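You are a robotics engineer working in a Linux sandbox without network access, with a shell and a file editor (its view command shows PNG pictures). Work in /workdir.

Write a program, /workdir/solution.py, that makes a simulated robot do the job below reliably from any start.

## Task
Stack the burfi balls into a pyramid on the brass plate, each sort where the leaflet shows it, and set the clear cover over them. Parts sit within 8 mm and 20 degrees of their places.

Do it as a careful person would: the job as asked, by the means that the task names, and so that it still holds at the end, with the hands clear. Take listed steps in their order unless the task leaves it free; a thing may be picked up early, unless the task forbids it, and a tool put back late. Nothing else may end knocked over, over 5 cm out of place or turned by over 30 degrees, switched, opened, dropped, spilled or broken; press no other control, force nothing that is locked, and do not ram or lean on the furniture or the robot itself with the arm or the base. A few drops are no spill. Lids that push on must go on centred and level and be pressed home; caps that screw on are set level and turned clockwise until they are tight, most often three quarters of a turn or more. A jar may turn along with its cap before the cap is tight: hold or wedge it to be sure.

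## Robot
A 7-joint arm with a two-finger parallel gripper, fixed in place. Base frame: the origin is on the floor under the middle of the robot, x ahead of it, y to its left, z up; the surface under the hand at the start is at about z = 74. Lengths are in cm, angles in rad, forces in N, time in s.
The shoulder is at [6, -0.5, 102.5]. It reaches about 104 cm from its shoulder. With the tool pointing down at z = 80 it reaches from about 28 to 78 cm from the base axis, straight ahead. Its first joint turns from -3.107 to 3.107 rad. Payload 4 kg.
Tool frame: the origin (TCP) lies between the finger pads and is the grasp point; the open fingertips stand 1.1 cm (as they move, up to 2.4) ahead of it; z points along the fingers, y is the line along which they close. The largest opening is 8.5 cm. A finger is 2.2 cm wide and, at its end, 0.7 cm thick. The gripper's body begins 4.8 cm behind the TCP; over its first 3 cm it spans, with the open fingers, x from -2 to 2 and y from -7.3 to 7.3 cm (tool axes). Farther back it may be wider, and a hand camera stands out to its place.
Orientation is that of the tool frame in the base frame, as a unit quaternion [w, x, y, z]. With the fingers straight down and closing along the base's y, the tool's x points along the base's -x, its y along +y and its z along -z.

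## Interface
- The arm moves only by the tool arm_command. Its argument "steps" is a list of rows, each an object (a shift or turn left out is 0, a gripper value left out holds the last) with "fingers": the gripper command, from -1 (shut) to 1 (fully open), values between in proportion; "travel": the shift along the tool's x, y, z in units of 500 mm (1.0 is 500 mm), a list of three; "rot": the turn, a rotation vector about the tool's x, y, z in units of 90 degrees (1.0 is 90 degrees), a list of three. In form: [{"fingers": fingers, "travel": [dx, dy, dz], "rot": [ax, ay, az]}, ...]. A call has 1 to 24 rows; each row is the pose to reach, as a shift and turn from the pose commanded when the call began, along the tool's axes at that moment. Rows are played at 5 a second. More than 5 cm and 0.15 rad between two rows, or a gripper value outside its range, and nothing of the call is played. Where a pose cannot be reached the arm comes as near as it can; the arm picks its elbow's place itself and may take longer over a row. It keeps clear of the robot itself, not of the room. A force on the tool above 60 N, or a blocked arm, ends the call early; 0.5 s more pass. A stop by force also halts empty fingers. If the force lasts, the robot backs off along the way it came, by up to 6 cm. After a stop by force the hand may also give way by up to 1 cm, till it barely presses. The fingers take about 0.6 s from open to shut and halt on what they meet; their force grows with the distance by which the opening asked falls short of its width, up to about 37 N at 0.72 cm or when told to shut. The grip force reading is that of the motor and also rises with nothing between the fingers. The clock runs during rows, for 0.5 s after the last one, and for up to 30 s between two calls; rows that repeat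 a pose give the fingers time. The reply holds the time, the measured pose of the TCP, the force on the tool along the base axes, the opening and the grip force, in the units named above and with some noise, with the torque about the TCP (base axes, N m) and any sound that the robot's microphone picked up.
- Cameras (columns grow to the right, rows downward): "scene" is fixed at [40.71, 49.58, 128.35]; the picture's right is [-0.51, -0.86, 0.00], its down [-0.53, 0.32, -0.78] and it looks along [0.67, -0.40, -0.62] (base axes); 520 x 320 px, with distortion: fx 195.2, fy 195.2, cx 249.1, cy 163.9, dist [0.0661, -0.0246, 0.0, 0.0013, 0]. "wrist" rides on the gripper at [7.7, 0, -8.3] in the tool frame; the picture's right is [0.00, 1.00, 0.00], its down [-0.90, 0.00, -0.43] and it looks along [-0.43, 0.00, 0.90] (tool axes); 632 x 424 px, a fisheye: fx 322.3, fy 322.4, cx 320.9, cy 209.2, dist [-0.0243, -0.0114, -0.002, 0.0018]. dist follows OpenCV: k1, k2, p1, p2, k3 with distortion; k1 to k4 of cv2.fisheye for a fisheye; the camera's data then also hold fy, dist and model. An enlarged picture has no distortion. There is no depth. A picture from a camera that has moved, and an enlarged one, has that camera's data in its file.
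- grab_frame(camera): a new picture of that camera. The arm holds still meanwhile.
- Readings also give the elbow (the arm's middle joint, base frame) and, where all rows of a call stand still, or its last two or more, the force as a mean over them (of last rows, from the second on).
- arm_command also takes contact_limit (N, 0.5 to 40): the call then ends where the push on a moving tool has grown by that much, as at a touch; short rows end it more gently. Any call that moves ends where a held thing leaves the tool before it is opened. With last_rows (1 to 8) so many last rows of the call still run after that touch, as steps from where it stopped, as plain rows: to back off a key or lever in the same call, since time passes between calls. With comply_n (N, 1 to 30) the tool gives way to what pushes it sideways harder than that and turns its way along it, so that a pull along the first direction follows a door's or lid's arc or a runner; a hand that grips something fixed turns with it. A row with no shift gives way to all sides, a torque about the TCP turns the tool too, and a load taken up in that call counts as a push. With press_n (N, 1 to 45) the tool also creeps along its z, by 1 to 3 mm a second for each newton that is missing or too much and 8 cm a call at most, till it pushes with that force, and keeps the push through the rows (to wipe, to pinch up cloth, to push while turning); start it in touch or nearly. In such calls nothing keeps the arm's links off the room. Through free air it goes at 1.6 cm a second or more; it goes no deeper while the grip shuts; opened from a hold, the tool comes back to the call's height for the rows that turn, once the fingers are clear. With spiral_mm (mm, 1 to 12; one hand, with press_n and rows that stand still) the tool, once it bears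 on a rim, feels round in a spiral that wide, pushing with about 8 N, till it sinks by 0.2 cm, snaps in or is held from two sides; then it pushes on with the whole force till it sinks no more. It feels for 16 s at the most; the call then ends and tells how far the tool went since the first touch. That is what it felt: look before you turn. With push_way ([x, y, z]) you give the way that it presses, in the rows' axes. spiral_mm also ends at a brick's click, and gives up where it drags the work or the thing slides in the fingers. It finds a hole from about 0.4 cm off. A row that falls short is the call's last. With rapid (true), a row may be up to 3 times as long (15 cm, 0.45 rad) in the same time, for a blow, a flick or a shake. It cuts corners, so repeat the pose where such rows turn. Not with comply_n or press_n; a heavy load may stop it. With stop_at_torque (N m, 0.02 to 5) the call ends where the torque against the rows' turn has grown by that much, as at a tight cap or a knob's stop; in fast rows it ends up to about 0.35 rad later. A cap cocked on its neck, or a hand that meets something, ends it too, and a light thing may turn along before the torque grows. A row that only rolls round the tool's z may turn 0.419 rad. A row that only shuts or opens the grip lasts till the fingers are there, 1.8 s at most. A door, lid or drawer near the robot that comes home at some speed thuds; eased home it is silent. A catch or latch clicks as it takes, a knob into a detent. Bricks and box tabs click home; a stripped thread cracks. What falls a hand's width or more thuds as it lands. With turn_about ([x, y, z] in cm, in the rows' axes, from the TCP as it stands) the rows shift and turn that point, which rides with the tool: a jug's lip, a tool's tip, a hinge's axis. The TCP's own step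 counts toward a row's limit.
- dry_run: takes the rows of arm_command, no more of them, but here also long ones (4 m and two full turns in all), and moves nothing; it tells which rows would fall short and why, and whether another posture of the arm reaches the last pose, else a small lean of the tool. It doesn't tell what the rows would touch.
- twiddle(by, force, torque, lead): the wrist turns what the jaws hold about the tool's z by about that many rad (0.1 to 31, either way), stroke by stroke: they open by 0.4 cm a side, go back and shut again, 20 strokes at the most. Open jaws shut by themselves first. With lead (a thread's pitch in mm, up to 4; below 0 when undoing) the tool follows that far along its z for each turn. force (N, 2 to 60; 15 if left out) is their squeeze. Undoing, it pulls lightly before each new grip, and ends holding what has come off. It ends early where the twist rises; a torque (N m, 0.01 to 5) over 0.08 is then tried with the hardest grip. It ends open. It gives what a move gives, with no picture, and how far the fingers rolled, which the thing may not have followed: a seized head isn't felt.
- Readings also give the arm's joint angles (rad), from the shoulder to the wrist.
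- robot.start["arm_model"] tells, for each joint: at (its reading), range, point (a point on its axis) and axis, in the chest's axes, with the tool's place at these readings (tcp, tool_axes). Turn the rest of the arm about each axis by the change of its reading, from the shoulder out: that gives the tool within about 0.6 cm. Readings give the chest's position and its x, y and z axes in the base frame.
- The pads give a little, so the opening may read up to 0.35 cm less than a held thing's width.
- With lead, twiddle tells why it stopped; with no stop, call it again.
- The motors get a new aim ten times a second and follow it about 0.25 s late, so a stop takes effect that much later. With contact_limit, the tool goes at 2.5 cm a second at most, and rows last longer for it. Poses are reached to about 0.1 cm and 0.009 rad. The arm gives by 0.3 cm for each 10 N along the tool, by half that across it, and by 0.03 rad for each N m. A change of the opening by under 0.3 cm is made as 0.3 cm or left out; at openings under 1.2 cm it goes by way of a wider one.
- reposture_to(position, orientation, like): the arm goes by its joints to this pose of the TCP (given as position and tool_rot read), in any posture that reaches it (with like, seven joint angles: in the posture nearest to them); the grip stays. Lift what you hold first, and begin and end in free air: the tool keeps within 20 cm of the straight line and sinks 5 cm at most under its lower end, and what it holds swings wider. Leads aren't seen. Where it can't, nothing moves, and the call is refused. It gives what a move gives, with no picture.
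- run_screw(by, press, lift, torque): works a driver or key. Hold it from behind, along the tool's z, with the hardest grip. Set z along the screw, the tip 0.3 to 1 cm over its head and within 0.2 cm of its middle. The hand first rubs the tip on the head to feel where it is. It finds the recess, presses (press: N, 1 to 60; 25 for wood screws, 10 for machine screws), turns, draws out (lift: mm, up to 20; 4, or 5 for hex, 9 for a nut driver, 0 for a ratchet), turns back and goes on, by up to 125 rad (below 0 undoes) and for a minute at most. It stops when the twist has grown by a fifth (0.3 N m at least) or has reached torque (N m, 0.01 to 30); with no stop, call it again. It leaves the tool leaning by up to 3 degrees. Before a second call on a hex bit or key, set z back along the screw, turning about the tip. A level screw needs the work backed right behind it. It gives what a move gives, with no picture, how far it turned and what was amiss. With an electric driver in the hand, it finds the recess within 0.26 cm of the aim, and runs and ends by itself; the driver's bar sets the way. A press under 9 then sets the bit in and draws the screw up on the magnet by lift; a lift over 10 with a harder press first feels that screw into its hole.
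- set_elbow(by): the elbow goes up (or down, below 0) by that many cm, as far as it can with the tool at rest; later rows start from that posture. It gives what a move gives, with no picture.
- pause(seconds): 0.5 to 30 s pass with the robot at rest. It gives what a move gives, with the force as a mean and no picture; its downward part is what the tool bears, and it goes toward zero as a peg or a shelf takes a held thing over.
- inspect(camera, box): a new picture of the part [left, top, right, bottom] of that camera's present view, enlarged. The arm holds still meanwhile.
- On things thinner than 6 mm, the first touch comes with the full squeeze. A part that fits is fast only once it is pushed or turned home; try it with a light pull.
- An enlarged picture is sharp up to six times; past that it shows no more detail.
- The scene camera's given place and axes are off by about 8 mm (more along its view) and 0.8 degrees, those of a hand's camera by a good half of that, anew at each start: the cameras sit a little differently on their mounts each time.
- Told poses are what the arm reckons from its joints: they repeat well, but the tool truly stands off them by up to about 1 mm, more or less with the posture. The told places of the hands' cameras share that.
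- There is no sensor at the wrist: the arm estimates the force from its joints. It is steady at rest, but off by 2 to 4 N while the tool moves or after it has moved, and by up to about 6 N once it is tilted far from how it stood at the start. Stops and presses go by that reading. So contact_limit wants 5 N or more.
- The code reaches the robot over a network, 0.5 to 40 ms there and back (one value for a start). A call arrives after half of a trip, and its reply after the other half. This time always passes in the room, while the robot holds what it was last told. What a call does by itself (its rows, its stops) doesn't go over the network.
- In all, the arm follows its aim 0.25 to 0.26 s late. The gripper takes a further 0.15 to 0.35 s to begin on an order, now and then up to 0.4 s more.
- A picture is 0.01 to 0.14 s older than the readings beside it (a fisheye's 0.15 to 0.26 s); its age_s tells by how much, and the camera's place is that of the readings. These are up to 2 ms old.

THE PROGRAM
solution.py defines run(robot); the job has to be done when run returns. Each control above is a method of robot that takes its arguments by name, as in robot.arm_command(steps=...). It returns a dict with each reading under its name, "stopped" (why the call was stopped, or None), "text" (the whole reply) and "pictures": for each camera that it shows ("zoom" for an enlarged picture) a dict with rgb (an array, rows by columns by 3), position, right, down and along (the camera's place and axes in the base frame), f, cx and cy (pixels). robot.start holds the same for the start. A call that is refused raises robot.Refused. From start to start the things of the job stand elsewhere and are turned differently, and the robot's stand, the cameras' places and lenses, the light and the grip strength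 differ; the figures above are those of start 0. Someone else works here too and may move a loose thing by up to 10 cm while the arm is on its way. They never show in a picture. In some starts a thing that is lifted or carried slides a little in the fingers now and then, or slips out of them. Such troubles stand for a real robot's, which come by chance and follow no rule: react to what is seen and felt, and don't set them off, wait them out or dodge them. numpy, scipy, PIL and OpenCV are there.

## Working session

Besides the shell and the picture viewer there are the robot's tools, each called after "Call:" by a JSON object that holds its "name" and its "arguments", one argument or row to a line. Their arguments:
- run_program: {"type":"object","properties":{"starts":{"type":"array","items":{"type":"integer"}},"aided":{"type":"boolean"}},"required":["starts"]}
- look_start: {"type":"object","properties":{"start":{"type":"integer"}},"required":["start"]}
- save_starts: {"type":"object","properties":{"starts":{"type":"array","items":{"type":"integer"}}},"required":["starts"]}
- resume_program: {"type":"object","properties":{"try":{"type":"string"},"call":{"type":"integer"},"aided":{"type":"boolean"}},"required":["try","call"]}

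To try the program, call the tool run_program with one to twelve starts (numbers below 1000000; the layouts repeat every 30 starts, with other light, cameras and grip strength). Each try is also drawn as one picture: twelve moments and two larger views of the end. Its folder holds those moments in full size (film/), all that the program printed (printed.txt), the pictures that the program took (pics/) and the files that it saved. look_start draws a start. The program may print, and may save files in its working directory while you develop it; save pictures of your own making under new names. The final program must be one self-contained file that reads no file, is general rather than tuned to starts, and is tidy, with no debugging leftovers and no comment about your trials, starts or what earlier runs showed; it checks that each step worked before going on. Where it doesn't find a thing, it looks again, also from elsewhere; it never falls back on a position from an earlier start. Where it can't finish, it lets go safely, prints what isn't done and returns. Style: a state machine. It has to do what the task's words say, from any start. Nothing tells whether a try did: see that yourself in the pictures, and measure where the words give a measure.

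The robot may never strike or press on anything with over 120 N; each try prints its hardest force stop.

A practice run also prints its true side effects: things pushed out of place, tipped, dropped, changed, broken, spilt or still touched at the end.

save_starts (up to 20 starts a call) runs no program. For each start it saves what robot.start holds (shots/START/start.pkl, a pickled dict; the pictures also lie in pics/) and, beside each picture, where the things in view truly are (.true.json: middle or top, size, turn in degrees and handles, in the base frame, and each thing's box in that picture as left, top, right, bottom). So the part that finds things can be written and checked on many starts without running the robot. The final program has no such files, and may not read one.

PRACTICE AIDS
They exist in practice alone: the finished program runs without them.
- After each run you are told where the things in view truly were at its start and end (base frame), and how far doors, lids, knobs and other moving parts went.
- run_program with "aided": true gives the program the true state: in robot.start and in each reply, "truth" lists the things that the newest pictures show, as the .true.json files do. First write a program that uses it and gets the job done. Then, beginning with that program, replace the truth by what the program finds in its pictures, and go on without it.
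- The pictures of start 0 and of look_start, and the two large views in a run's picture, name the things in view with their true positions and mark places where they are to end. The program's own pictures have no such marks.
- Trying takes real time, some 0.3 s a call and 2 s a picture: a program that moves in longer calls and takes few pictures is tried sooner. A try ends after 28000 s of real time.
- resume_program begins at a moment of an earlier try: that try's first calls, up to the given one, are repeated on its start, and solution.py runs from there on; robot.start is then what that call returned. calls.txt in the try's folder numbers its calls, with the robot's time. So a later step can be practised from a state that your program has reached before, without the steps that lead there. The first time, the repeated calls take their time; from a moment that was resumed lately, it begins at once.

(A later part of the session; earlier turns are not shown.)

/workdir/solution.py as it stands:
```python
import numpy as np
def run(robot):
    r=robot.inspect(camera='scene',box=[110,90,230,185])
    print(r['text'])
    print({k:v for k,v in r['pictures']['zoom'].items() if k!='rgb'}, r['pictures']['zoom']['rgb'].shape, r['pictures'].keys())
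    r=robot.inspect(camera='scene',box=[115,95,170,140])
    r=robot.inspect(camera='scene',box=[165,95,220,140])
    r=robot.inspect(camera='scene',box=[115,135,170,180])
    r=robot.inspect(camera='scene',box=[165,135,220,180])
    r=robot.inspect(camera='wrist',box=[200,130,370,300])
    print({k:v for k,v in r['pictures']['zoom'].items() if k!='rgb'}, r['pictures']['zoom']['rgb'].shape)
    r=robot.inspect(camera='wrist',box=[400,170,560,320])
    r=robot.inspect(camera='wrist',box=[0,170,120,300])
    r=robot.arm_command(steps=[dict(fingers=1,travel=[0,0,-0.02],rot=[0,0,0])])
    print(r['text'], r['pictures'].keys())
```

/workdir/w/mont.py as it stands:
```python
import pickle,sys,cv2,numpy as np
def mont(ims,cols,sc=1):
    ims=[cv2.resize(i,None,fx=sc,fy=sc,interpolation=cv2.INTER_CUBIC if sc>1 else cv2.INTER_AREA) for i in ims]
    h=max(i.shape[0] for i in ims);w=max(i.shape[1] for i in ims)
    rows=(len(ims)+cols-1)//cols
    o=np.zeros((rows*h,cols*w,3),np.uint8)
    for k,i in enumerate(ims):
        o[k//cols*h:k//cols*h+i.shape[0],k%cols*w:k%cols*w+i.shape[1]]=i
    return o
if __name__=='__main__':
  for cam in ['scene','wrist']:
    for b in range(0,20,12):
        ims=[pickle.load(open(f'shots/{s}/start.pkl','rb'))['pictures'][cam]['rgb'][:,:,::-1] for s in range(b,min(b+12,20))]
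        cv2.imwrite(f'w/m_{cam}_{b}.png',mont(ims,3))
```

Call:
{"name": "run_program", "arguments": {
  "starts": [2],
  "aided": true
}}

```text
start 2: the program ran to its end; ended at 1 s after 9 calls; force stops 0; side effects: none; picture: runs/003_start2/film.png
truly, at the start (base frame, cm): brass plate middle [57.9, -7.6, 74.8], turned -88.0 degrees; peanut burfi ball middle [57.7, 26.3, 76.0], turned 92.0 degrees; peanut burfi ball middle [63.3, 26.3, 76.0], turned 45.0 degrees; peanut burfi ball middle [69.2, 25.8, 76.0], turned -76.0 degrees; peanut burfi ball middle [57.3, 20.2, 76.0], turned -9.0 degrees; peanut burfi ball middle [63.5, 20.1, 76.0], turned -130.0 degrees; sesame burfi ball middle [56.8, -23.8, 76.0], turned -86.0 degrees; sesame burfi ball middle [59.0, -29.0, 76.0], turned 88.0 degrees; sesame burfi ball middle [65.6, -29.2, 76.0], turned 24.0 degrees; sesame burfi ball middle [68.6, -24.3, 76.0], turned -39.0 degrees; peanut burfi ball middle [69.1, 19.6, 76.0], turned 84.0 degrees; peanut burfi ball middle [56.6, 14.4, 76.0], turned 107.0 degrees; peanut burfi ball middle [63.1, 14.3, 76.0], turned -70.0 degrees; peanut burfi ball middle [69.0, 13.7, 76.0], turned -11.0 degrees; coconut burfi ball middle [62.7, -24.0, 76.0], turned -165.0 degrees; clear cover middle [60.4, -50.1, 80.1], turned 87.0 degrees
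truly, at the end (base frame, cm): brass plate middle [57.9, -7.6, 74.8], turned -88.0 degrees; peanut burfi ball middle [57.7, 26.3, 76.0], turned 92.0 degrees; peanut burfi ball middle [63.3, 26.3, 76.0], turned 45.0 degrees; peanut burfi ball middle [69.2, 25.8, 76.0], turned -76.0 degrees; peanut burfi ball middle [57.3, 20.2, 76.0], turned -9.0 degrees; peanut burfi ball middle [63.5, 20.1, 76.0], turned -130.0 degrees; sesame burfi ball middle [56.8, -23.8, 76.0], turned -86.0 degrees; sesame burfi ball middle [59.0, -29.0, 76.0], turned 88.0 degrees; sesame burfi ball middle [65.6, -29.2, 76.0], turned 24.0 degrees; sesame burfi ball middle [68.6, -24.3, 76.0], turned -39.0 degrees; peanut burfi ball middle [69.1, 19.6, 76.0], turned 84.0 degrees; peanut burfi ball middle [56.6, 14.4, 76.0], turned 107.0 degrees; peanut burfi ball middle [63.1, 14.3, 76.0], turned -70.0 degrees; peanut burfi ball middle [69.0, 13.7, 76.0], turned -11.0 degrees; coconut burfi ball middle [62.7, -24.0, 76.0], turned -165.0 degrees; clear cover middle [60.4, -50.1, 80.1], turned 87.0 degrees
3.41 times; it has an f, cx and cy of its own
{'position': array([ 22.81, -49.89, 128.34]), 'right': array([ 0.1369, -0.9906,  0.    ]), 'down': array([-0.6227, -0.0861, -0.7777]), 'along': array([ 0.7704,  0.1065, -0.6287]), 'f': 629.3, 'cx': 523.1, 'cy': 249.0, 'age_s': 0.037} (321, 520, 3) dict_keys(['zoom'])
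{'position': array([ 38.31,  -2.29, 112.14]), 'right': array([-1.e-04,  1.e+00, -7.e-04]), 'down': array([9.024e-01, 4.000e-04, 4.310e-01]), 'along': array([ 4.310e-01, -5.000e-04, -9.024e-01]), 'f': 1105.1, 'cx': 453.8, 'cy': 293.1, 'age_s': 0.184} (632, 632, 3)
time: 1.0
position: [45.94, -2.28, 104.79]
tool_rot: [0.0, 0.0, 1.0, 0.0]
wrist_force: [0.1, -0.1, -0.9]
torque: [-0.03, -0.01, 0.03]
grip_width: 8.53
gripper_force: 0.1
joint angles: [2.199, -0.895, 1.286, 1.616, 0.867, 1.763, 2.295]
elbow: [25.9, -25.61, 129.29]
joints allow a turn about the tool's z of: [6.283, -0.873]
chest position: [0.02, -0.01, 102.49]
chest axes: [[1.0, 0.0, 0.0], [0.0, 1.0, 0.0], [0.0, 0.0, 1.0]] dict_keys([])
```

```bash
cd /workdir; ls -R runs/003_start2; cat runs/003_start2/calls.txt; cat runs/003_start2/printed.txt | head -30; python3 -c "
import sys;sys.path.insert(0,'w')
from mont import *
import glob
f=sorted(glob.glob('runs/003_start2/pics/*zoom.png'));print(f)
cv2.imwrite('w/a.png',mont([cv2.imread(x) for x in f],3))"
```

```text
runs/003_start2:
calls.txt
film
film.png
pics
printed.txt
solution.py

runs/003_start2/film:
00_0s.png
01_0s.png
02_0s.png
03_0s.png
04_0s.png
05_0s.png
06_1s.png
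07_1s.png
08_1s.png
09_1s.png
10_1s.png
11_1s.png

runs/003_start2/pics:
000_scene.json
000_scene.png
000_wrist.json
000_wrist.png
001_zoom.json
001_zoom.png
002_zoom.json
002_zoom.png
003_zoom.json
003_zoom.png
004_zoom.json
004_zoom.png
005_zoom.json
005_zoom.png
006_zoom.json
006_zoom.png
007_zoom.json
007_zoom.png
008_zoom.json
008_zoom.png
1 0.0 s inspect
2 0.1 s inspect
3 0.1 s inspect
4 0.1 s inspect
5 0.2 s inspect
6 0.2 s inspect
7 0.2 s inspect
8 0.3 s inspect
9 1.0 s arm_command
3.41 times; it has an f, cx and cy of its own
{'position': array([ 22.81, -49.89, 128.34]), 'right': array([ 0.1369, -0.9906,  0.    ]), 'down': array([-0.6227, -0.0861, -0.7777]), 'along': array([ 0.7704,  0.1065, -0.6287]), 'f': 629.3, 'cx': 523.1, 'cy': 249.0, 'age_s': 0.037} (321, 520, 3) dict_keys(['zoom'])
{'position': array([ 38.31,  -2.29, 112.14]), 'right': array([-1.e-04,  1.e+00, -7.e-04]), 'down': array([9.024e-01, 4.000e-04, 4.310e-01]), 'along': array([ 4.310e-01, -5.000e-04, -9.024e-01]), 'f': 1105.1, 'cx': 453.8, 'cy': 293.1, 'age_s': 0.184} (632, 632, 3)
time: 1.0
position: [45.94, -2.28, 104.79]
tool_rot: [0.0, 0.0, 1.0, 0.0]
wrist_force: [0.1, -0.1, -0.9]
torque: [-0.03, -0.01, 0.03]
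grip_width: 8.53
gripper_force: 0.1
joint angles: [2.199, -0.895, 1.286, 1.616, 0.867, 1.763, 2.295]
elbow: [25.9, -25.61, 129.29]
joints allow a turn about the tool's z of: [6.283, -0.873]
chest position: [0.02, -0.01, 102.49]
chest axes: [[1.0, 0.0, 0.0], [0.0, 1.0, 0.0], [0.0, 0.0, 1.0]] dict_keys([])
['runs/003_start2/pics/001_zoom.png', 'runs/003_start2/pics/002_zoom.png', 'runs/003_start2/pics/003_zoom.png', 'runs/003_start2/pics/004_zoom.png', 'runs/003_start2/pics/005_zoom.png', 'runs/003_start2/pics/006_zoom.png', 'runs/003_start2/pics/007_zoom.png', 'runs/003_start2/pics/008_zoom.png']
```

View /workdir/w/a.png

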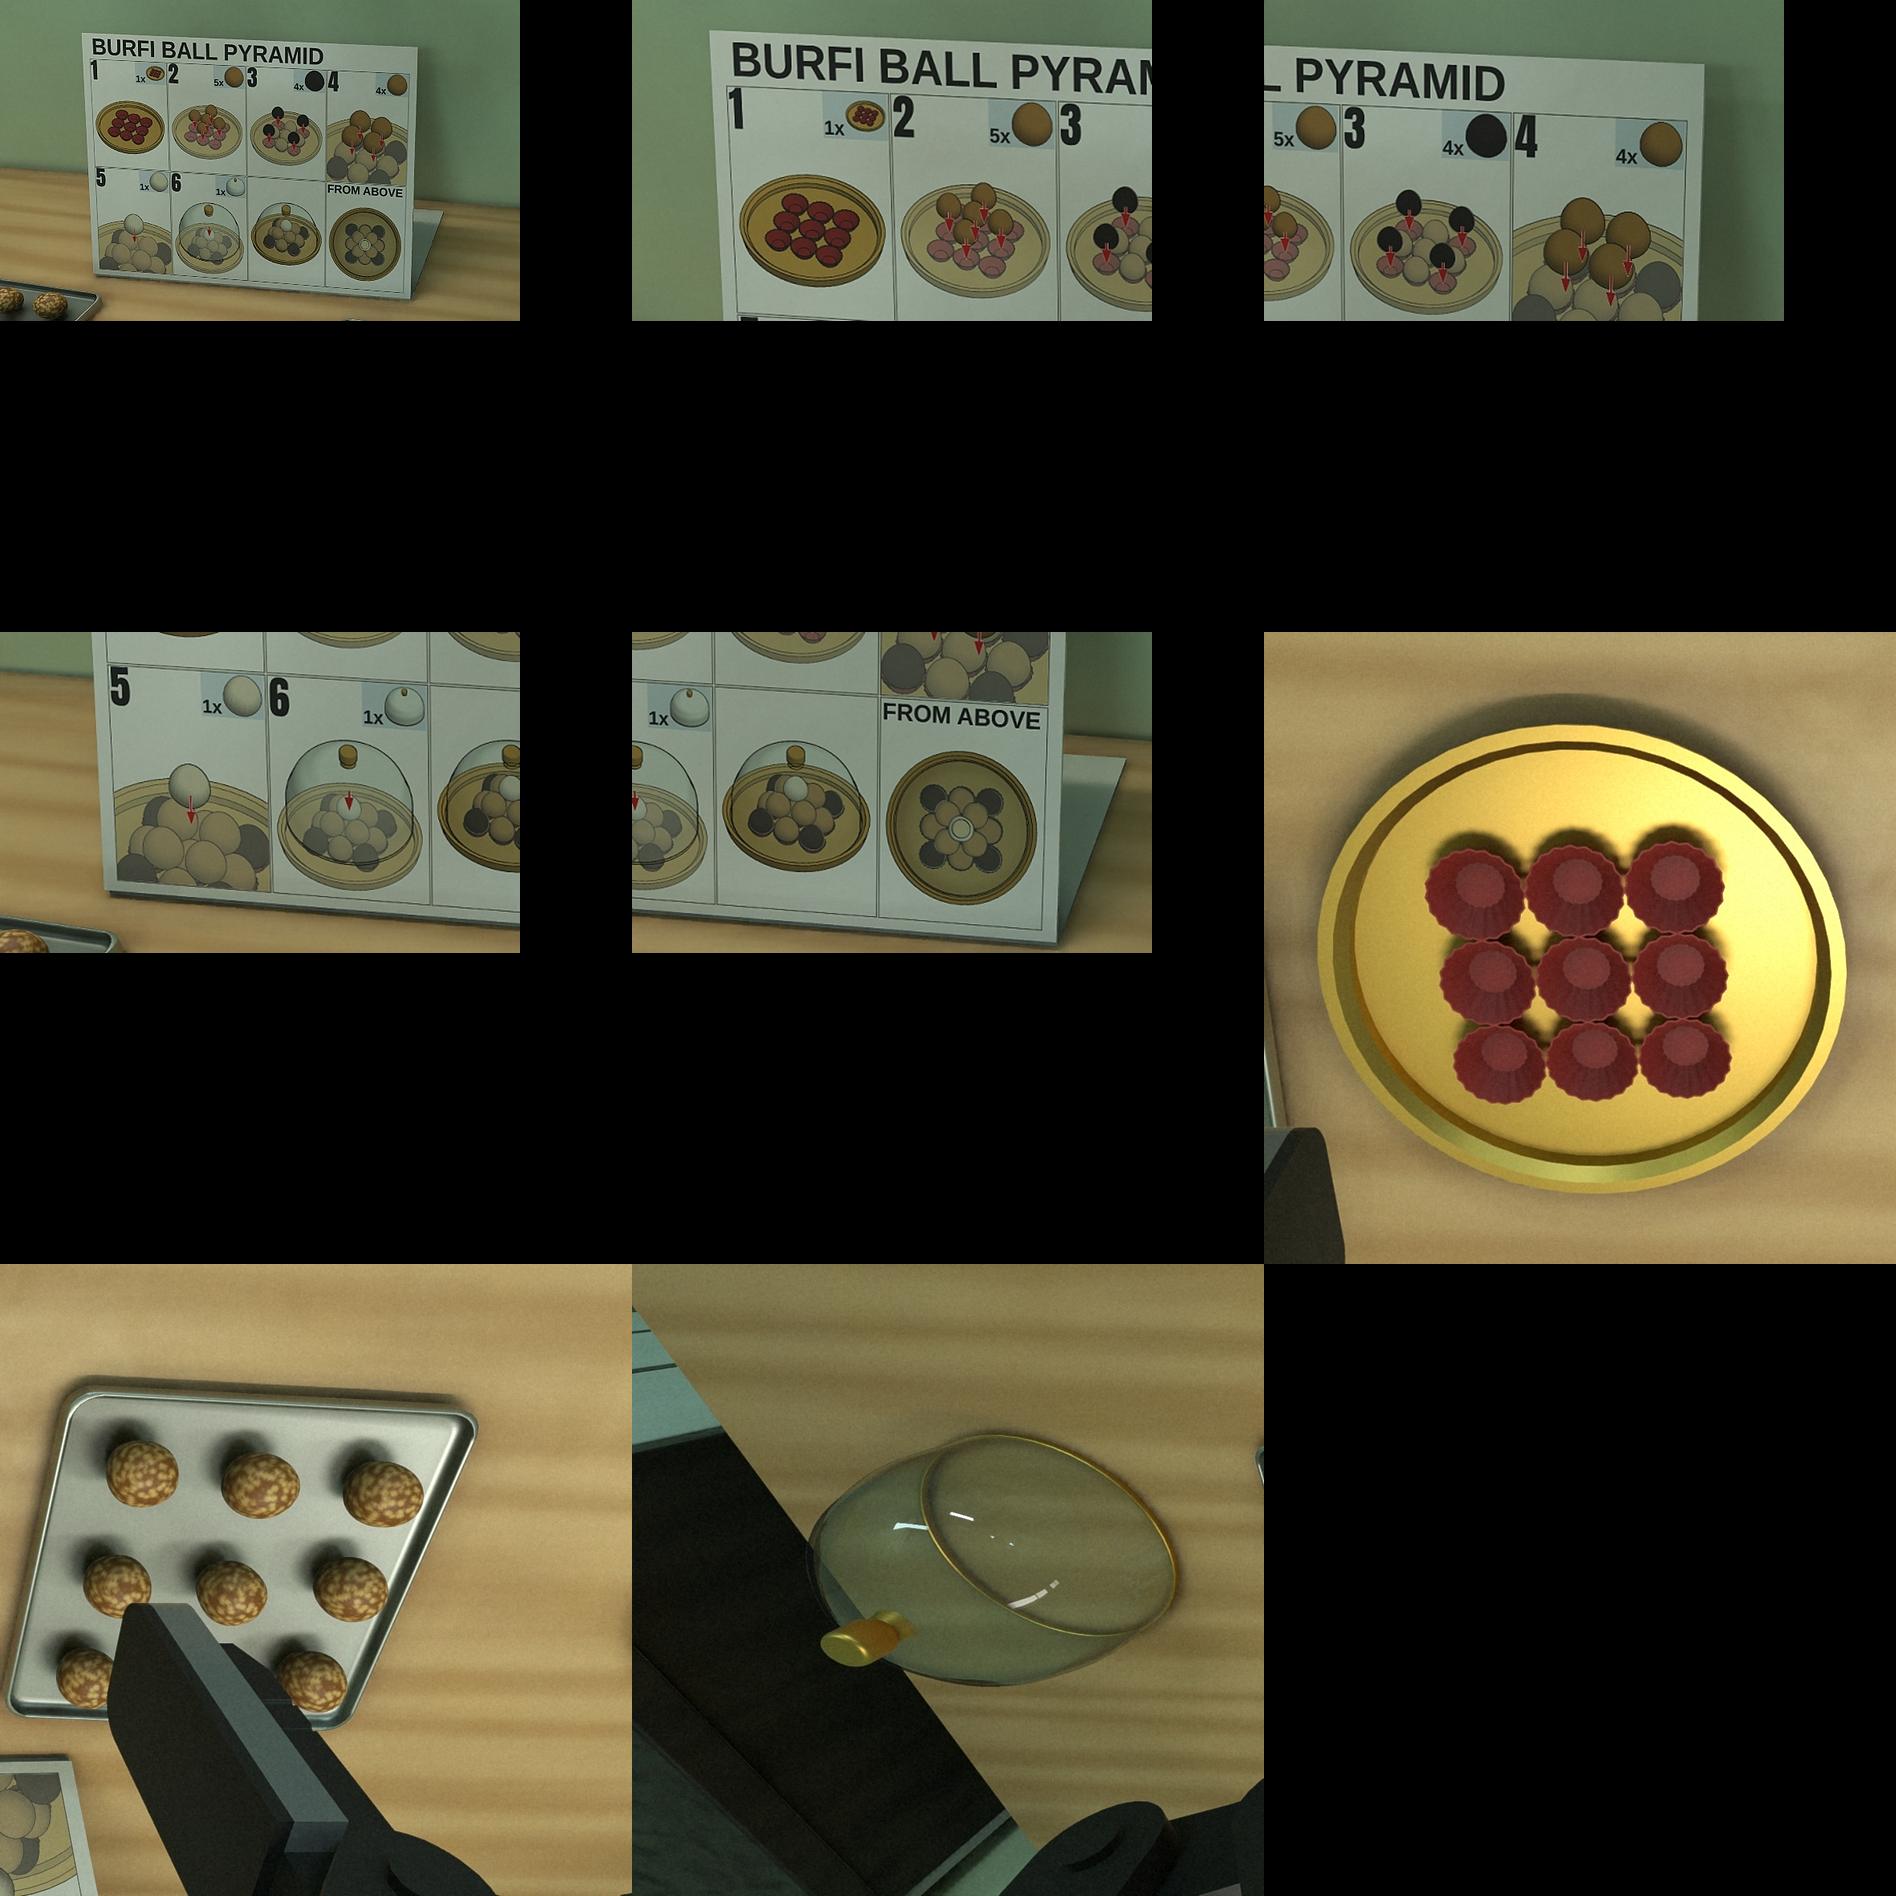

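View /workdir/runs/003_start2/film.png

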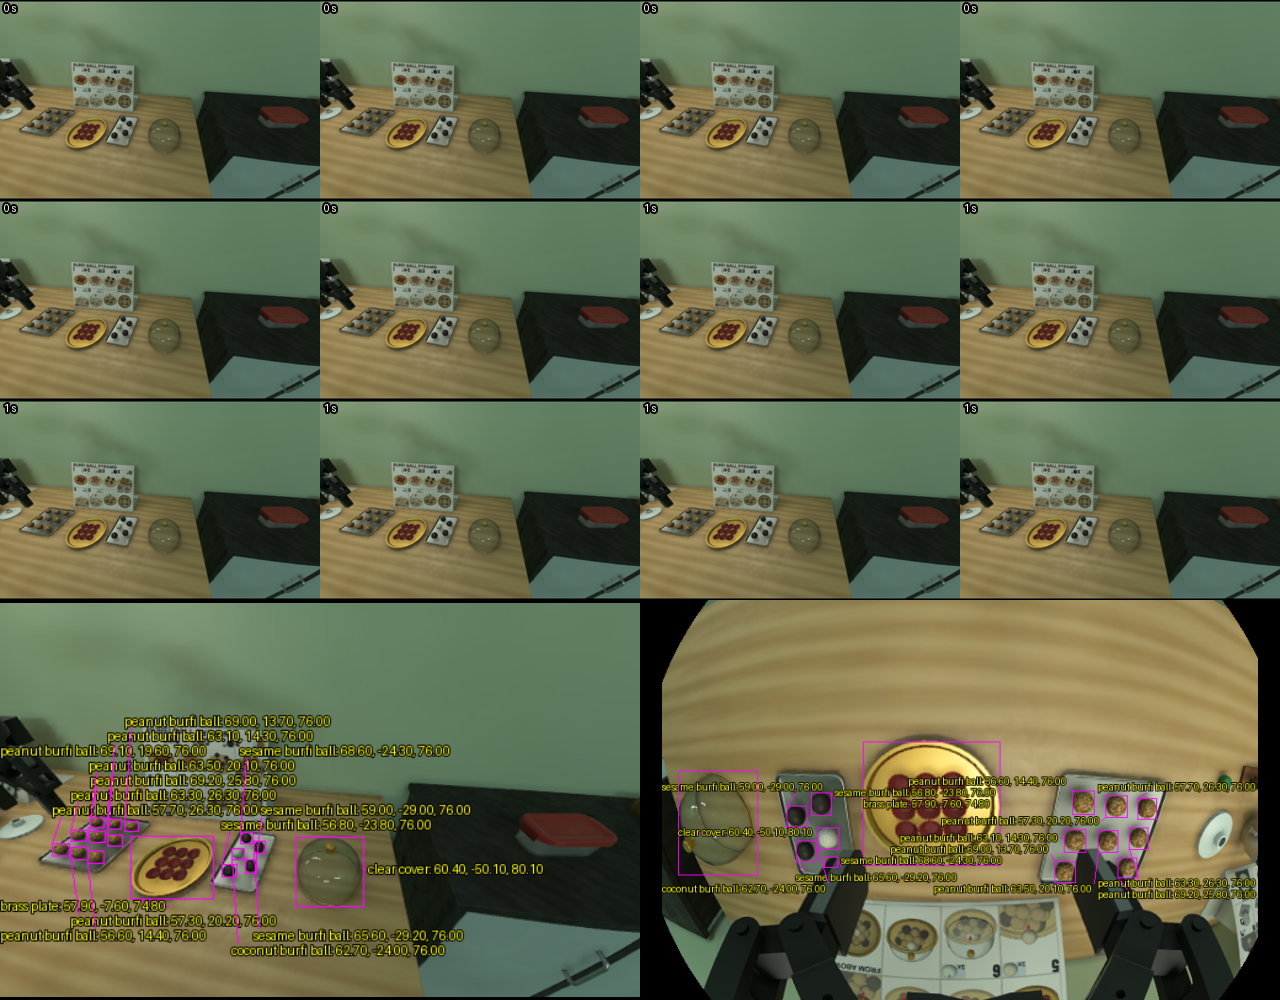

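```bash
cd /workdir; cat > w/common.py <<'E'
import json,pickle,numpy as np
def truth(s):
    T={}
    for c in ['scene','wrist']:
        for t in json.load(open(f'/workdir/shots/{s}/pics/000_{c}.true.json'))['things']:
            T[(t['name'],tuple(t['centre']))]=t
    return list(T.values())
def start(s): return pickle.load(open(f'/workdir/shots/{s}/start.pkl','rb'))
E
python3 -c "
import sys;sys.path.insert(0,'w')
from common import *
for s in range(20):
    T=truth(s);d=start(s)
    r=lambda t:np.hypot(t['centre'][0]-6,t['centre'][1])
    out=[]
    for n in ['brass','peanut','sesame','coconut','clear']:
        rr=[r(t) for t in T if t['name'].startswith(n)]
        c=np.mean([t['centre'][:2] for t in T if t['name'].startswith(n)],0)
        out.append('%s %.0f-%.0f (%.0f,%.0f)'%(n[:3],min(rr),max(rr),*c))
    w=d['pictures']['wrist']
    print(s,' '.join(out),d['joint angles'],d['chest position'])
    print('      ',np.round(w['position']-d['position'],2),w['along'],w['f'],w['cx'],w['cy'],w['dist'],w['rgb'].shape, d['pictures']['scene']['f'])
"
```

```text
0 bra 51-51 (57,6) pea 57-72 (63,31) ses 49-61 (59,-15) coc 55-55 (60,-13) cle 63-63 (52,-42) [0.005, 0.492, 0.686, 1.367, -0.309, 1.389, -2.464] [0.01, -0.01, 102.49]
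       [-7.63 -0.05  8.35] [ 0.4309 -0.001  -0.9024] 322.3 320.9 209.2 [-0.0243 -0.0114 -0.002   0.0018] (424, 632, 3) 195.2
1 bra 54-54 (60,-2) pea 48-65 (57,25) ses 53-65 (61,-24) coc 59-59 (61,-21) cle 70-70 (55,-50) [-0.749, 0.246, 0.038, 1.66, -0.01, 1.236, -2.351] [-0.01, 0.01, 102.49]
       [-7.66  0.11  8.36] [ 0.4292  0.0012 -0.9032] 322.3 320.9 209.2 [-0.0243 -0.0114 -0.002   0.0018] (424, 632, 3) 227.0
2 bra 52-52 (58,-8) pea 53-68 (63,20) ses 56-67 (62,-27) coc 62-62 (63,-24) cle 74-74 (60,-50) [2.199, -0.908, 1.295, 1.642, 0.876, 1.742, 2.283] [0.02, -0.01, 102.49]
       [-7.61 -0.04  8.38] [ 4.312e-01 -6.000e-04 -9.023e-01] 322.3 320.9 209.2 [-0.0243 -0.0114 -0.002   0.0018] (424, 632, 3) 184.8
3 bra 67-67 (71,13) pea 63-79 (66,38) ses 51-63 (62,-8) coc 57-57 (63,-5) cle 67-67 (65,-31) [-0.051, 0.232, 0.414, 1.555, -0.094, 1.374, -2.669] [0.02, 0.02, 102.5]
       [-7.63  0.03  8.38] [ 4.300e-01 -9.000e-04 -9.028e-01] 322.3 320.9 209.2 [-0.0243 -0.0114 -0.002   0.0018] (424, 632, 3) 184.8
4 bra 53-53 (59,-2) pea 50-67 (59,25) ses 48-60 (55,-24) coc 54-54 (56,-21) cle 71-71 (60,-47) [-0.304, 0.314, -0.852, 1.752, 0.253, 1.187, 2.522] [-0.0, 0.0, 102.49]
       [-7.75 -0.04  8.37] [ 4.307e-01  2.000e-04 -9.025e-01] 322.3 320.9 209.2 [-0.0243 -0.0114 -0.002   0.0018] (424, 632, 3) 200.1
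5 bra 43-43 (48,4) pea 54-69 (61,29) ses 43-54 (53,-17) coc 48-48 (52,-14) cle 66-66 (57,-43) [-0.862, 0.262, 0.003, 1.487, -0.002, 1.393, -2.276] [0.01, -0.01, 102.49]
       [-7.79 -0.04  8.37] [ 4.310e-01 -5.000e-04 -9.024e-01] 322.3 320.9 209.2 [-0.0243 -0.0114 -0.002   0.0018] (424, 632, 3) 221.9
6 bra 54-54 (60,-2) pea 53-69 (63,23) ses 56-68 (64,-23) coc 62-62 (65,-20) cle 80-80 (73,-44) [-0.586, 0.454, -1.251, 1.463, 0.431, 1.531, 2.491] [0.02, -0.0, 102.47]
       [-7.62  0.05  8.39] [ 4.299e-01  1.000e-04 -9.028e-01] 322.3 320.9 209.2 [-0.0243 -0.0114 -0.002   0.0018] (424, 632, 3) 198.4
7 bra 62-62 (66,14) pea 57-74 (58,40) ses 53-65 (65,-7) coc 59-59 (65,-4) cle 66-66 (66,-29) [0.031, 0.51, 0.703, 1.414, -0.328, 1.335, -2.454] [0.01, -0.01, 102.48]
       [-7.71  0.08  8.36] [ 0.4317 -0.0011 -0.9021] 322.3 320.9 209.2 [-0.0243 -0.0114 -0.002   0.0018] (424, 632, 3) 223.8
8 bra 56-56 (60,14) pea 57-74 (58,40) ses 45-56 (57,-10) coc 51-51 (56,-7) cle 60-60 (58,-31) [1.038, 0.279, -0.01, 1.435, 0.002, 1.428, 2.093] [0.0, 0.02, 102.49]
       [-7.62 -0.04  8.35] [ 4.302e-01 -7.000e-04 -9.027e-01] 322.3 320.9 209.2 [-0.0243 -0.0114 -0.002   0.0018] (424, 632, 3) 184.8
9 bra 48-48 (52,13) pea 47-64 (48,36) ses 46-57 (57,-8) coc 52-52 (57,-5) cle 77-77 (78,-28) [-0.536, 0.593, -1.141, 1.384, 0.538, 1.497, 2.566] [0.01, -0.0, 102.48]
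       [-7.78  0.11  8.38] [ 0.4304 -0.0044 -0.9026] 322.3 320.9 209.2 [-0.0243 -0.0114 -0.002   0.0018] (424, 632, 3) 198.1
10 bra 51-51 (56,8) pea 46-61 (48,33) ses 48-59 (59,-11) coc 53-53 (59,-9) cle 51-51 (43,-36) [0.119, 0.489, 0.717, 1.356, -0.321, 1.414, -2.553] [0.0, 0.01, 102.46]
       [-7.78 -0.01  8.38] [ 4.315e-01 -2.000e-04 -9.021e-01] 322.3 320.9 209.2 [-0.0243 -0.0114 -0.002   0.0018] (424, 632, 3) 208.2
11 bra 66-66 (71,8) pea 57-72 (63,32) ses 52-64 (63,-12) coc 58-58 (63,-9) cle 84-84 (87,-24) [-0.518, 0.487, 0.25, 1.407, -0.12, 1.262, -2.367] [0.01, 0.0, 102.48]
       [-7.75 -0.08  8.38] [ 4.303e-01 -2.000e-04 -9.027e-01] 322.3 320.9 209.2 [-0.0243 -0.0114 -0.002   0.0018] (424, 632, 3) 240.7
12 bra 57-57 (63,3) pea 53-68 (58,31) ses 47-59 (56,-18) coc 53-53 (57,-15) cle 61-61 (54,-37) [0.757, 0.374, -0.084, 1.623, 0.033, 1.147, 2.293] [0.0, -0.01, 102.48]
       [-7.68  0.07  8.36] [ 0.4323  0.0019 -0.9018] 322.3 320.9 209.2 [-0.0243 -0.0114 -0.002   0.0018] (424, 632, 3) 199.6
13 bra 41-41 (46,8) pea 58-74 (61,36) ses 52-64 (62,-15) coc 58-58 (63,-12) cle 59-59 (52,-38) [0.424, 0.52, 0.773, 1.452, -0.368, 1.314, -2.768] [0.01, 0.03, 102.5]
       [-7.74  0.08  8.35] [ 4.323e-01 -2.000e-04 -9.017e-01] 322.3 320.9 209.2 [-0.0243 -0.0114 -0.002   0.0018] (424, 632, 3) 219.6
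14 bra 55-55 (61,4) pea 52-67 (57,31) ses 50-62 (60,-16) coc 56-56 (60,-13) cle 64-64 (57,-39) [2.265, -0.799, 1.435, 1.676, 0.791, 1.592, 2.276] [-0.02, 0.01, 102.46]
       [-7.69  0.07  8.37] [ 0.4337  0.0011 -0.9011] 322.3 320.9 209.2 [-0.0243 -0.0114 -0.002   0.0018] (424, 632, 3) 254.9
15 bra 56-56 (62,8) pea 43-60 (46,33) ses 49-61 (60,-12) coc 55-55 (60,-10) cle 68-68 (66,-33) [0.846, 0.37, -0.08, 1.581, 0.031, 1.192, 2.208] [-0.0, 0.0, 102.5]
       [-7.71  0.06  8.35] [ 4.305e-01 -6.000e-04 -9.026e-01] 322.3 320.9 209.2 [-0.0243 -0.0114 -0.002   0.0018] (424, 632, 3) 234.6
16 bra 62-62 (68,7) pea 56-72 (61,33) ses 50-62 (61,-13) coc 56-56 (61,-10) cle 66-66 (61,-37) [-0.361, 0.648, -0.965, 1.426, 0.536, 1.344, 2.515] [0.0, 0.01, 102.48]
       [-7.65  0.07  8.38] [ 0.4325  0.0013 -0.9017] 322.3 320.9 209.2 [-0.0243 -0.0114 -0.002   0.0018] (424, 632, 3) 201.1
17 bra 50-50 (56,3) pea 50-67 (58,27) ses 46-58 (55,-18) coc 52-52 (56,-15) cle 68-68 (61,-40) [-0.689, 0.417, -1.101, 1.562, 0.375, 1.395, 2.697] [-0.01, 0.01, 102.5]
       [-7.62  0.08  8.38] [ 4.313e-01  2.000e-04 -9.022e-01] 322.3 320.9 209.2 [-0.0243 -0.0114 -0.002   0.0018] (424, 632, 3) 246.7
18 bra 60-60 (66,5) pea 54-68 (60,30) ses 60-72 (69,-21) coc 66-66 (70,-18) cle 79-79 (71,-45) [-0.443, 0.49, -1.108, 1.539, 0.442, 1.389, 2.442] [0.01, -0.01, 102.49]
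       [-7.68  0.1   8.36] [ 0.4287 -0.0012 -0.9035] 322.3 320.9 209.2 [-0.0243 -0.0114 -0.002   0.0018] (424, 632, 3) 212.6
19 bra 62-62 (67,9) pea 57-73 (63,32) ses 61-73 (72,-12) coc 67-67 (73,-10) cle 70-70 (66,-36) [0.401, 0.553, 0.764, 1.428, -0.386, 1.314, -2.754] [0.0, -0.0, 102.48]
       [-7.65  0.04  8.37] [ 0.4307  0.0034 -0.9025] 322.3 320.9 209.2 [-0.0243 -0.0114 -0.002   0.0018] (424, 632, 3) 202.9
```

View /workdir/w/m_scene_12.png

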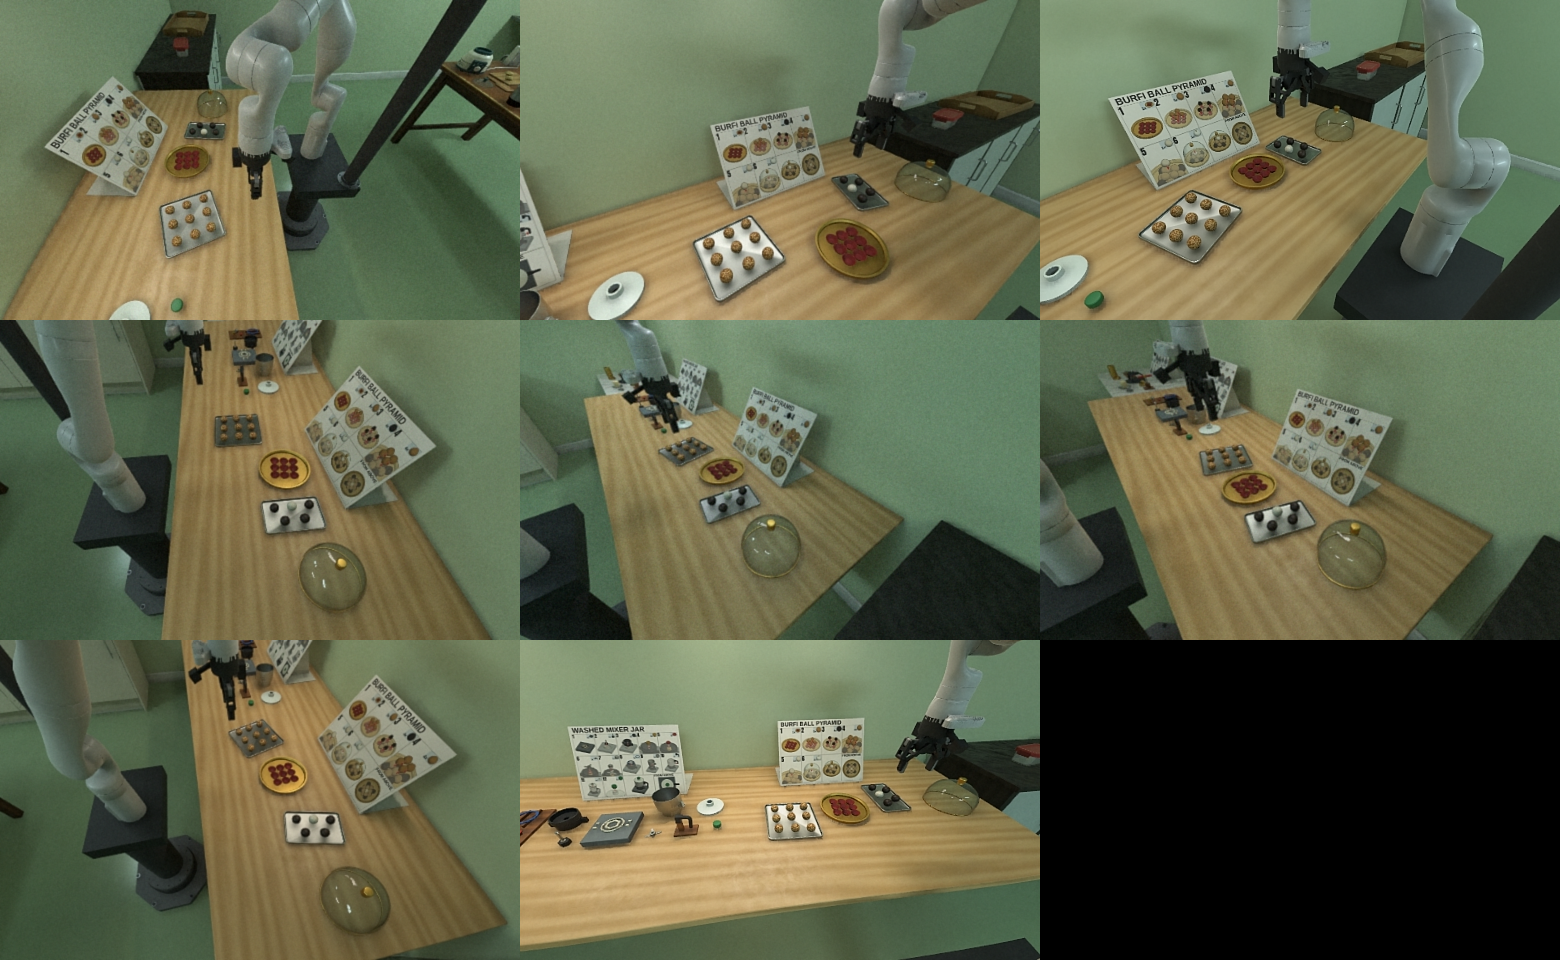

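View /workdir/w/m_wrist_12.png

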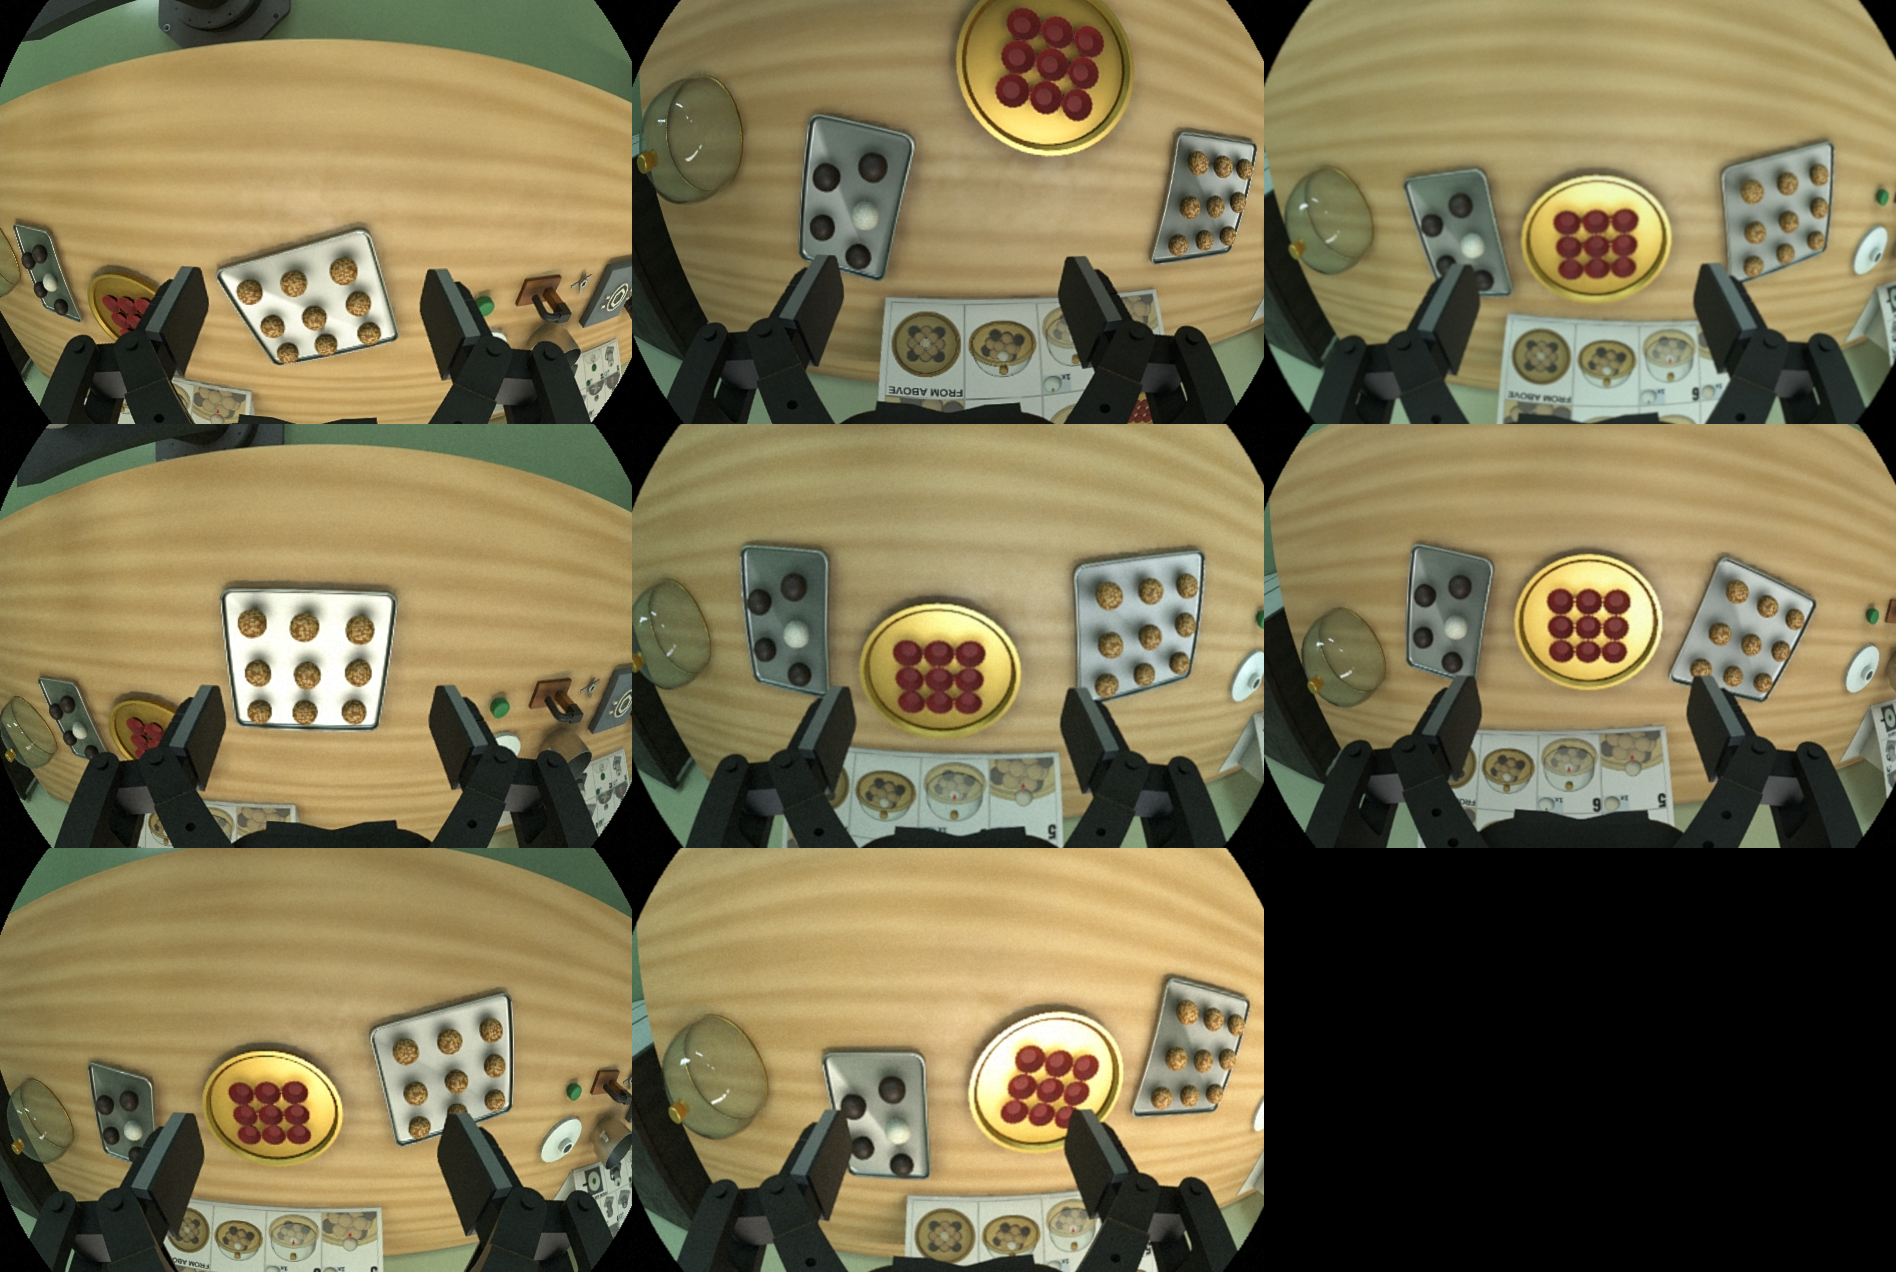

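```bash
cd /workdir; cat > w/lib.py <<'E'
import numpy as np, cv2, pickle, time
from scipy.spatial.transform import Rotation as Rot
np.set_printoptions(precision=3,suppress=True,linewidth=200)
def quat2R(q): return Rot.from_quat([q[1],q[2],q[3],q[0]]).as_matrix()
def R2quat(R):
    q=Rot.from_matrix(R).as_quat(); return [float(q[3]),float(q[0]),float(q[1]),float(q[2])]
def toolR(yaw,lean=0,toward=0):
    c,s=np.cos(yaw),np.sin(yaw)
    R=np.array([[c,s,0],[s,-c,0],[0,0,-1.]])
    ax=np.array([np.sin(toward),-np.cos(toward),0])
    return Rot.from_rotvec(ax*lean).as_matrix()@R
class Kin:
    def __init__(s,start):
        m=start['arm_model']; C=np.array(start['chest axes']).T; o=np.array(start['chest position'])
        s.at=np.array(m['at']); s.lim=np.array(m['range'])
        s.pt=np.array(m['point'])@C.T+o; s.ax=np.array(m['axis'])@C.T
        s.ax/=np.linalg.norm(s.ax,axis=1)[:,None]
        s.tcp=C@np.array(m['tcp'])+o; s.R=C@np.array(m['tool_axes']).T
    def fk(s,q):
        R=np.eye(3);t=np.zeros(3);P=[];A=[]
        for i in range(7):
            p=R@s.pt[i]+t;a=R@s.ax[i];P.append(p);A.append(a)
            D=cv2.Rodrigues(a*(q[i]-s.at[i]))[0]
            R=D@R;t=D@(t-p)+p
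        return R@s.tcp+t,R@s.R,np.array(P),np.array(A)
    def ik(s,p,R,q,rest=None):
        q=np.array(q,float)
        for it in range(80):
            x,Rx,P,A=s.fk(q)
            e=np.r_[(p-x)/30,Rot.from_matrix(R@Rx.T).as_rotvec()]
            J=np.vstack([np.cross(A,x-P).T/30,A.T])
            Ji=J.T@np.linalg.inv(J@J.T+1e-4*np.eye(6))
            dq=Ji@e
            if it<60: dq+=(np.eye(7)-Ji@J)@(np.array([0,0,-q[2],0,0,0,0])*.5)
            q+=dq*min(1,.3/max(abs(dq).max(),1e-9))
        return q,np.linalg.norm(e)*30
class Arm:
    def __init__(s,robot):
        s.r=robot; s.last=robot.start; s.p=np.array(robot.start['position'],float); s.R=quat2R(robot.start['tool_rot']); s.w=8.5
        s.kin=Kin(robot.start); s.log=[]
    def meas(s): return np.array(s.last['position']),quat2R(s.last['tool_rot'])
    def rep(s,tag=''):
        r=s.last;p,R=s.meas()
        print(tag,'t',r['time'],'p',p,'err',p-s.p,'rerr',Rot.from_matrix(R@s.R.T).as_rotvec(),'F',r['wrist_force'],'w',r['grip_width'],'gf',r['gripper_force'],'q',r['joint angles'],r['stopped'] or '')
    def play(s,poses,**kw):
        for i in range(0,len(poses),24):
            ch=poses[i:i+24]
            rows=[dict(fingers=float(w/8.5*2-1),travel=(s.R.T@(p-s.p)/50).tolist(),rot=(Rot.from_matrix(s.R.T@R).as_rotvec()/(np.pi/2)).tolist()) for p,R,w in ch]
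            s.last=s.r.arm_command(steps=rows,**kw)
            s.p,s.R,s.w=ch[-1]
            if s.last['stopped']:
                print('STOP',s.last['text']); s.p,s.R=s.meas(); return s.last
        return s.last
    def line(s,p0,R0,p,R,w,step=4.,rstep=.13):
        rv=Rot.from_matrix(R0.T@R).as_rotvec()
        n=int(max(1,np.ceil(np.linalg.norm(p-p0)/step),np.ceil(np.linalg.norm(rv)/rstep)))
        return [(p0+(p-p0)*k/n,R0@Rot.from_rotvec(rv*k/n).as_matrix(),w) for k in range(1,n+1)]
    def move(s,p=None,R=None,w=None,step=4.,hold=0,**kw):
        p=s.p if p is None else np.array(p,float);R=s.R if R is None else R;w=s.w if w is None else w
        L=s.line(s.p,s.R,p,R,w,step)
        return s.play(L+[L[-1]]*hold,**kw)
    def yaw(s): return np.arctan2(s.R[1,0],s.R[0,0])
    def repost(s,p,R,q7):
        p=np.array(p,float)
        q,e=s.kin.ik(p,R,[np.arctan2(p[1],p[0]-6),.6,0,1.3,0,1.2,q7])
        print('like',q,e)
        s.last=s.r.reposture_to(position=p.tolist(),orientation=R2quat(R),like=q.tolist()); s.p=p;s.R=R
        print(s.last['text'])
    def pic(s,tag,cam='wrist',box=None):
        r=s.r.grab_frame(camera=cam) if box is None else s.r.inspect(camera=cam,box=box)
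        s.log.append(dict(tag=tag,pic=list(r['pictures'].values())[0],truth=r.get('truth'),state={k:v for k,v in s.last.items() if k not in('pictures','truth')},cmd=(s.p,s.R,s.w),keys=list(r.keys())))
        return r
    def save(s): pickle.dump(s.log,open('log.pkl','wb'))
def things(r,name):
    T=r['truth']; T=T['things'] if isinstance(T,dict) else T
    return [t for t in T if t['name'].startswith(name)]
E
cat > w/e1.py <<'E'
def run(robot):
    a=Arm(robot)
    try:
        s=robot.start
        pl=things(s,'brass')[0]; c=np.array(pl['centre'])
        pe=sorted([np.array(t['centre']) for t in things(s,'peanut')],key=lambda p:p[0]+p[1])
        R=toolR(np.radians(135))
        a.repost([c[0],c[1],95],R,2.3); a.rep('repost')
        r=a.pic('plate'); print(r.keys(), r['text'])
        b=pe[0]
        a.move(b+[0,0,10],w=4.6,hold=1);a.rep('above');a.pic('above')
        a.move(b+[0,0,1.6],step=2,hold=1);a.rep('at');a.pic('at')
        for w in [4.0,3.6,3.25,2.9,2.5]:
            a.move(w=w,hold=3);a.rep('grip %g'%w)
            if a.last['gripper_force']>5: break
        print(a.last['text'])
        a.pic('gripped')
        a.move(b+[0,0,8],step=2,hold=1);a.rep('lift');r=a.pic('lifted');print([t for t in things(r,'peanut') if t['centre'][2]>77])
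        a.pic('liftzoom',box=[240,190,400,350])
        a.move([c[0],c[1],84],hold=1);a.rep('over');r=a.pic('over');print([t for t in things(r,'peanut') if t['centre'][2]>77])
        a.move([c[0],c[1],79],hold=1);a.rep('low')
        for z in np.arange(78.6,77.2,-.2):
            a.move([c[0],c[1],z],hold=2);a.rep('z')
            if a.last['wrist_force'][2]>5: break
        r=a.pic('low');print([t for t in things(r,'peanut') if abs(t['centre'][1]-c[1])<5])
        a.move(w=4.2,hold=3);a.rep('open')
        a.move(a.p+[0,0,8],step=2,hold=1);r=a.pic('up');print([t for t in things(r,'peanut') if abs(t['centre'][1]-c[1])<5],things(r,'brass'))
        a.pic('scene','scene',[90,180,200,250])
    finally: a.save()
E
cat w/lib.py w/e1.py > solution.py
```

```text
(no output)
```

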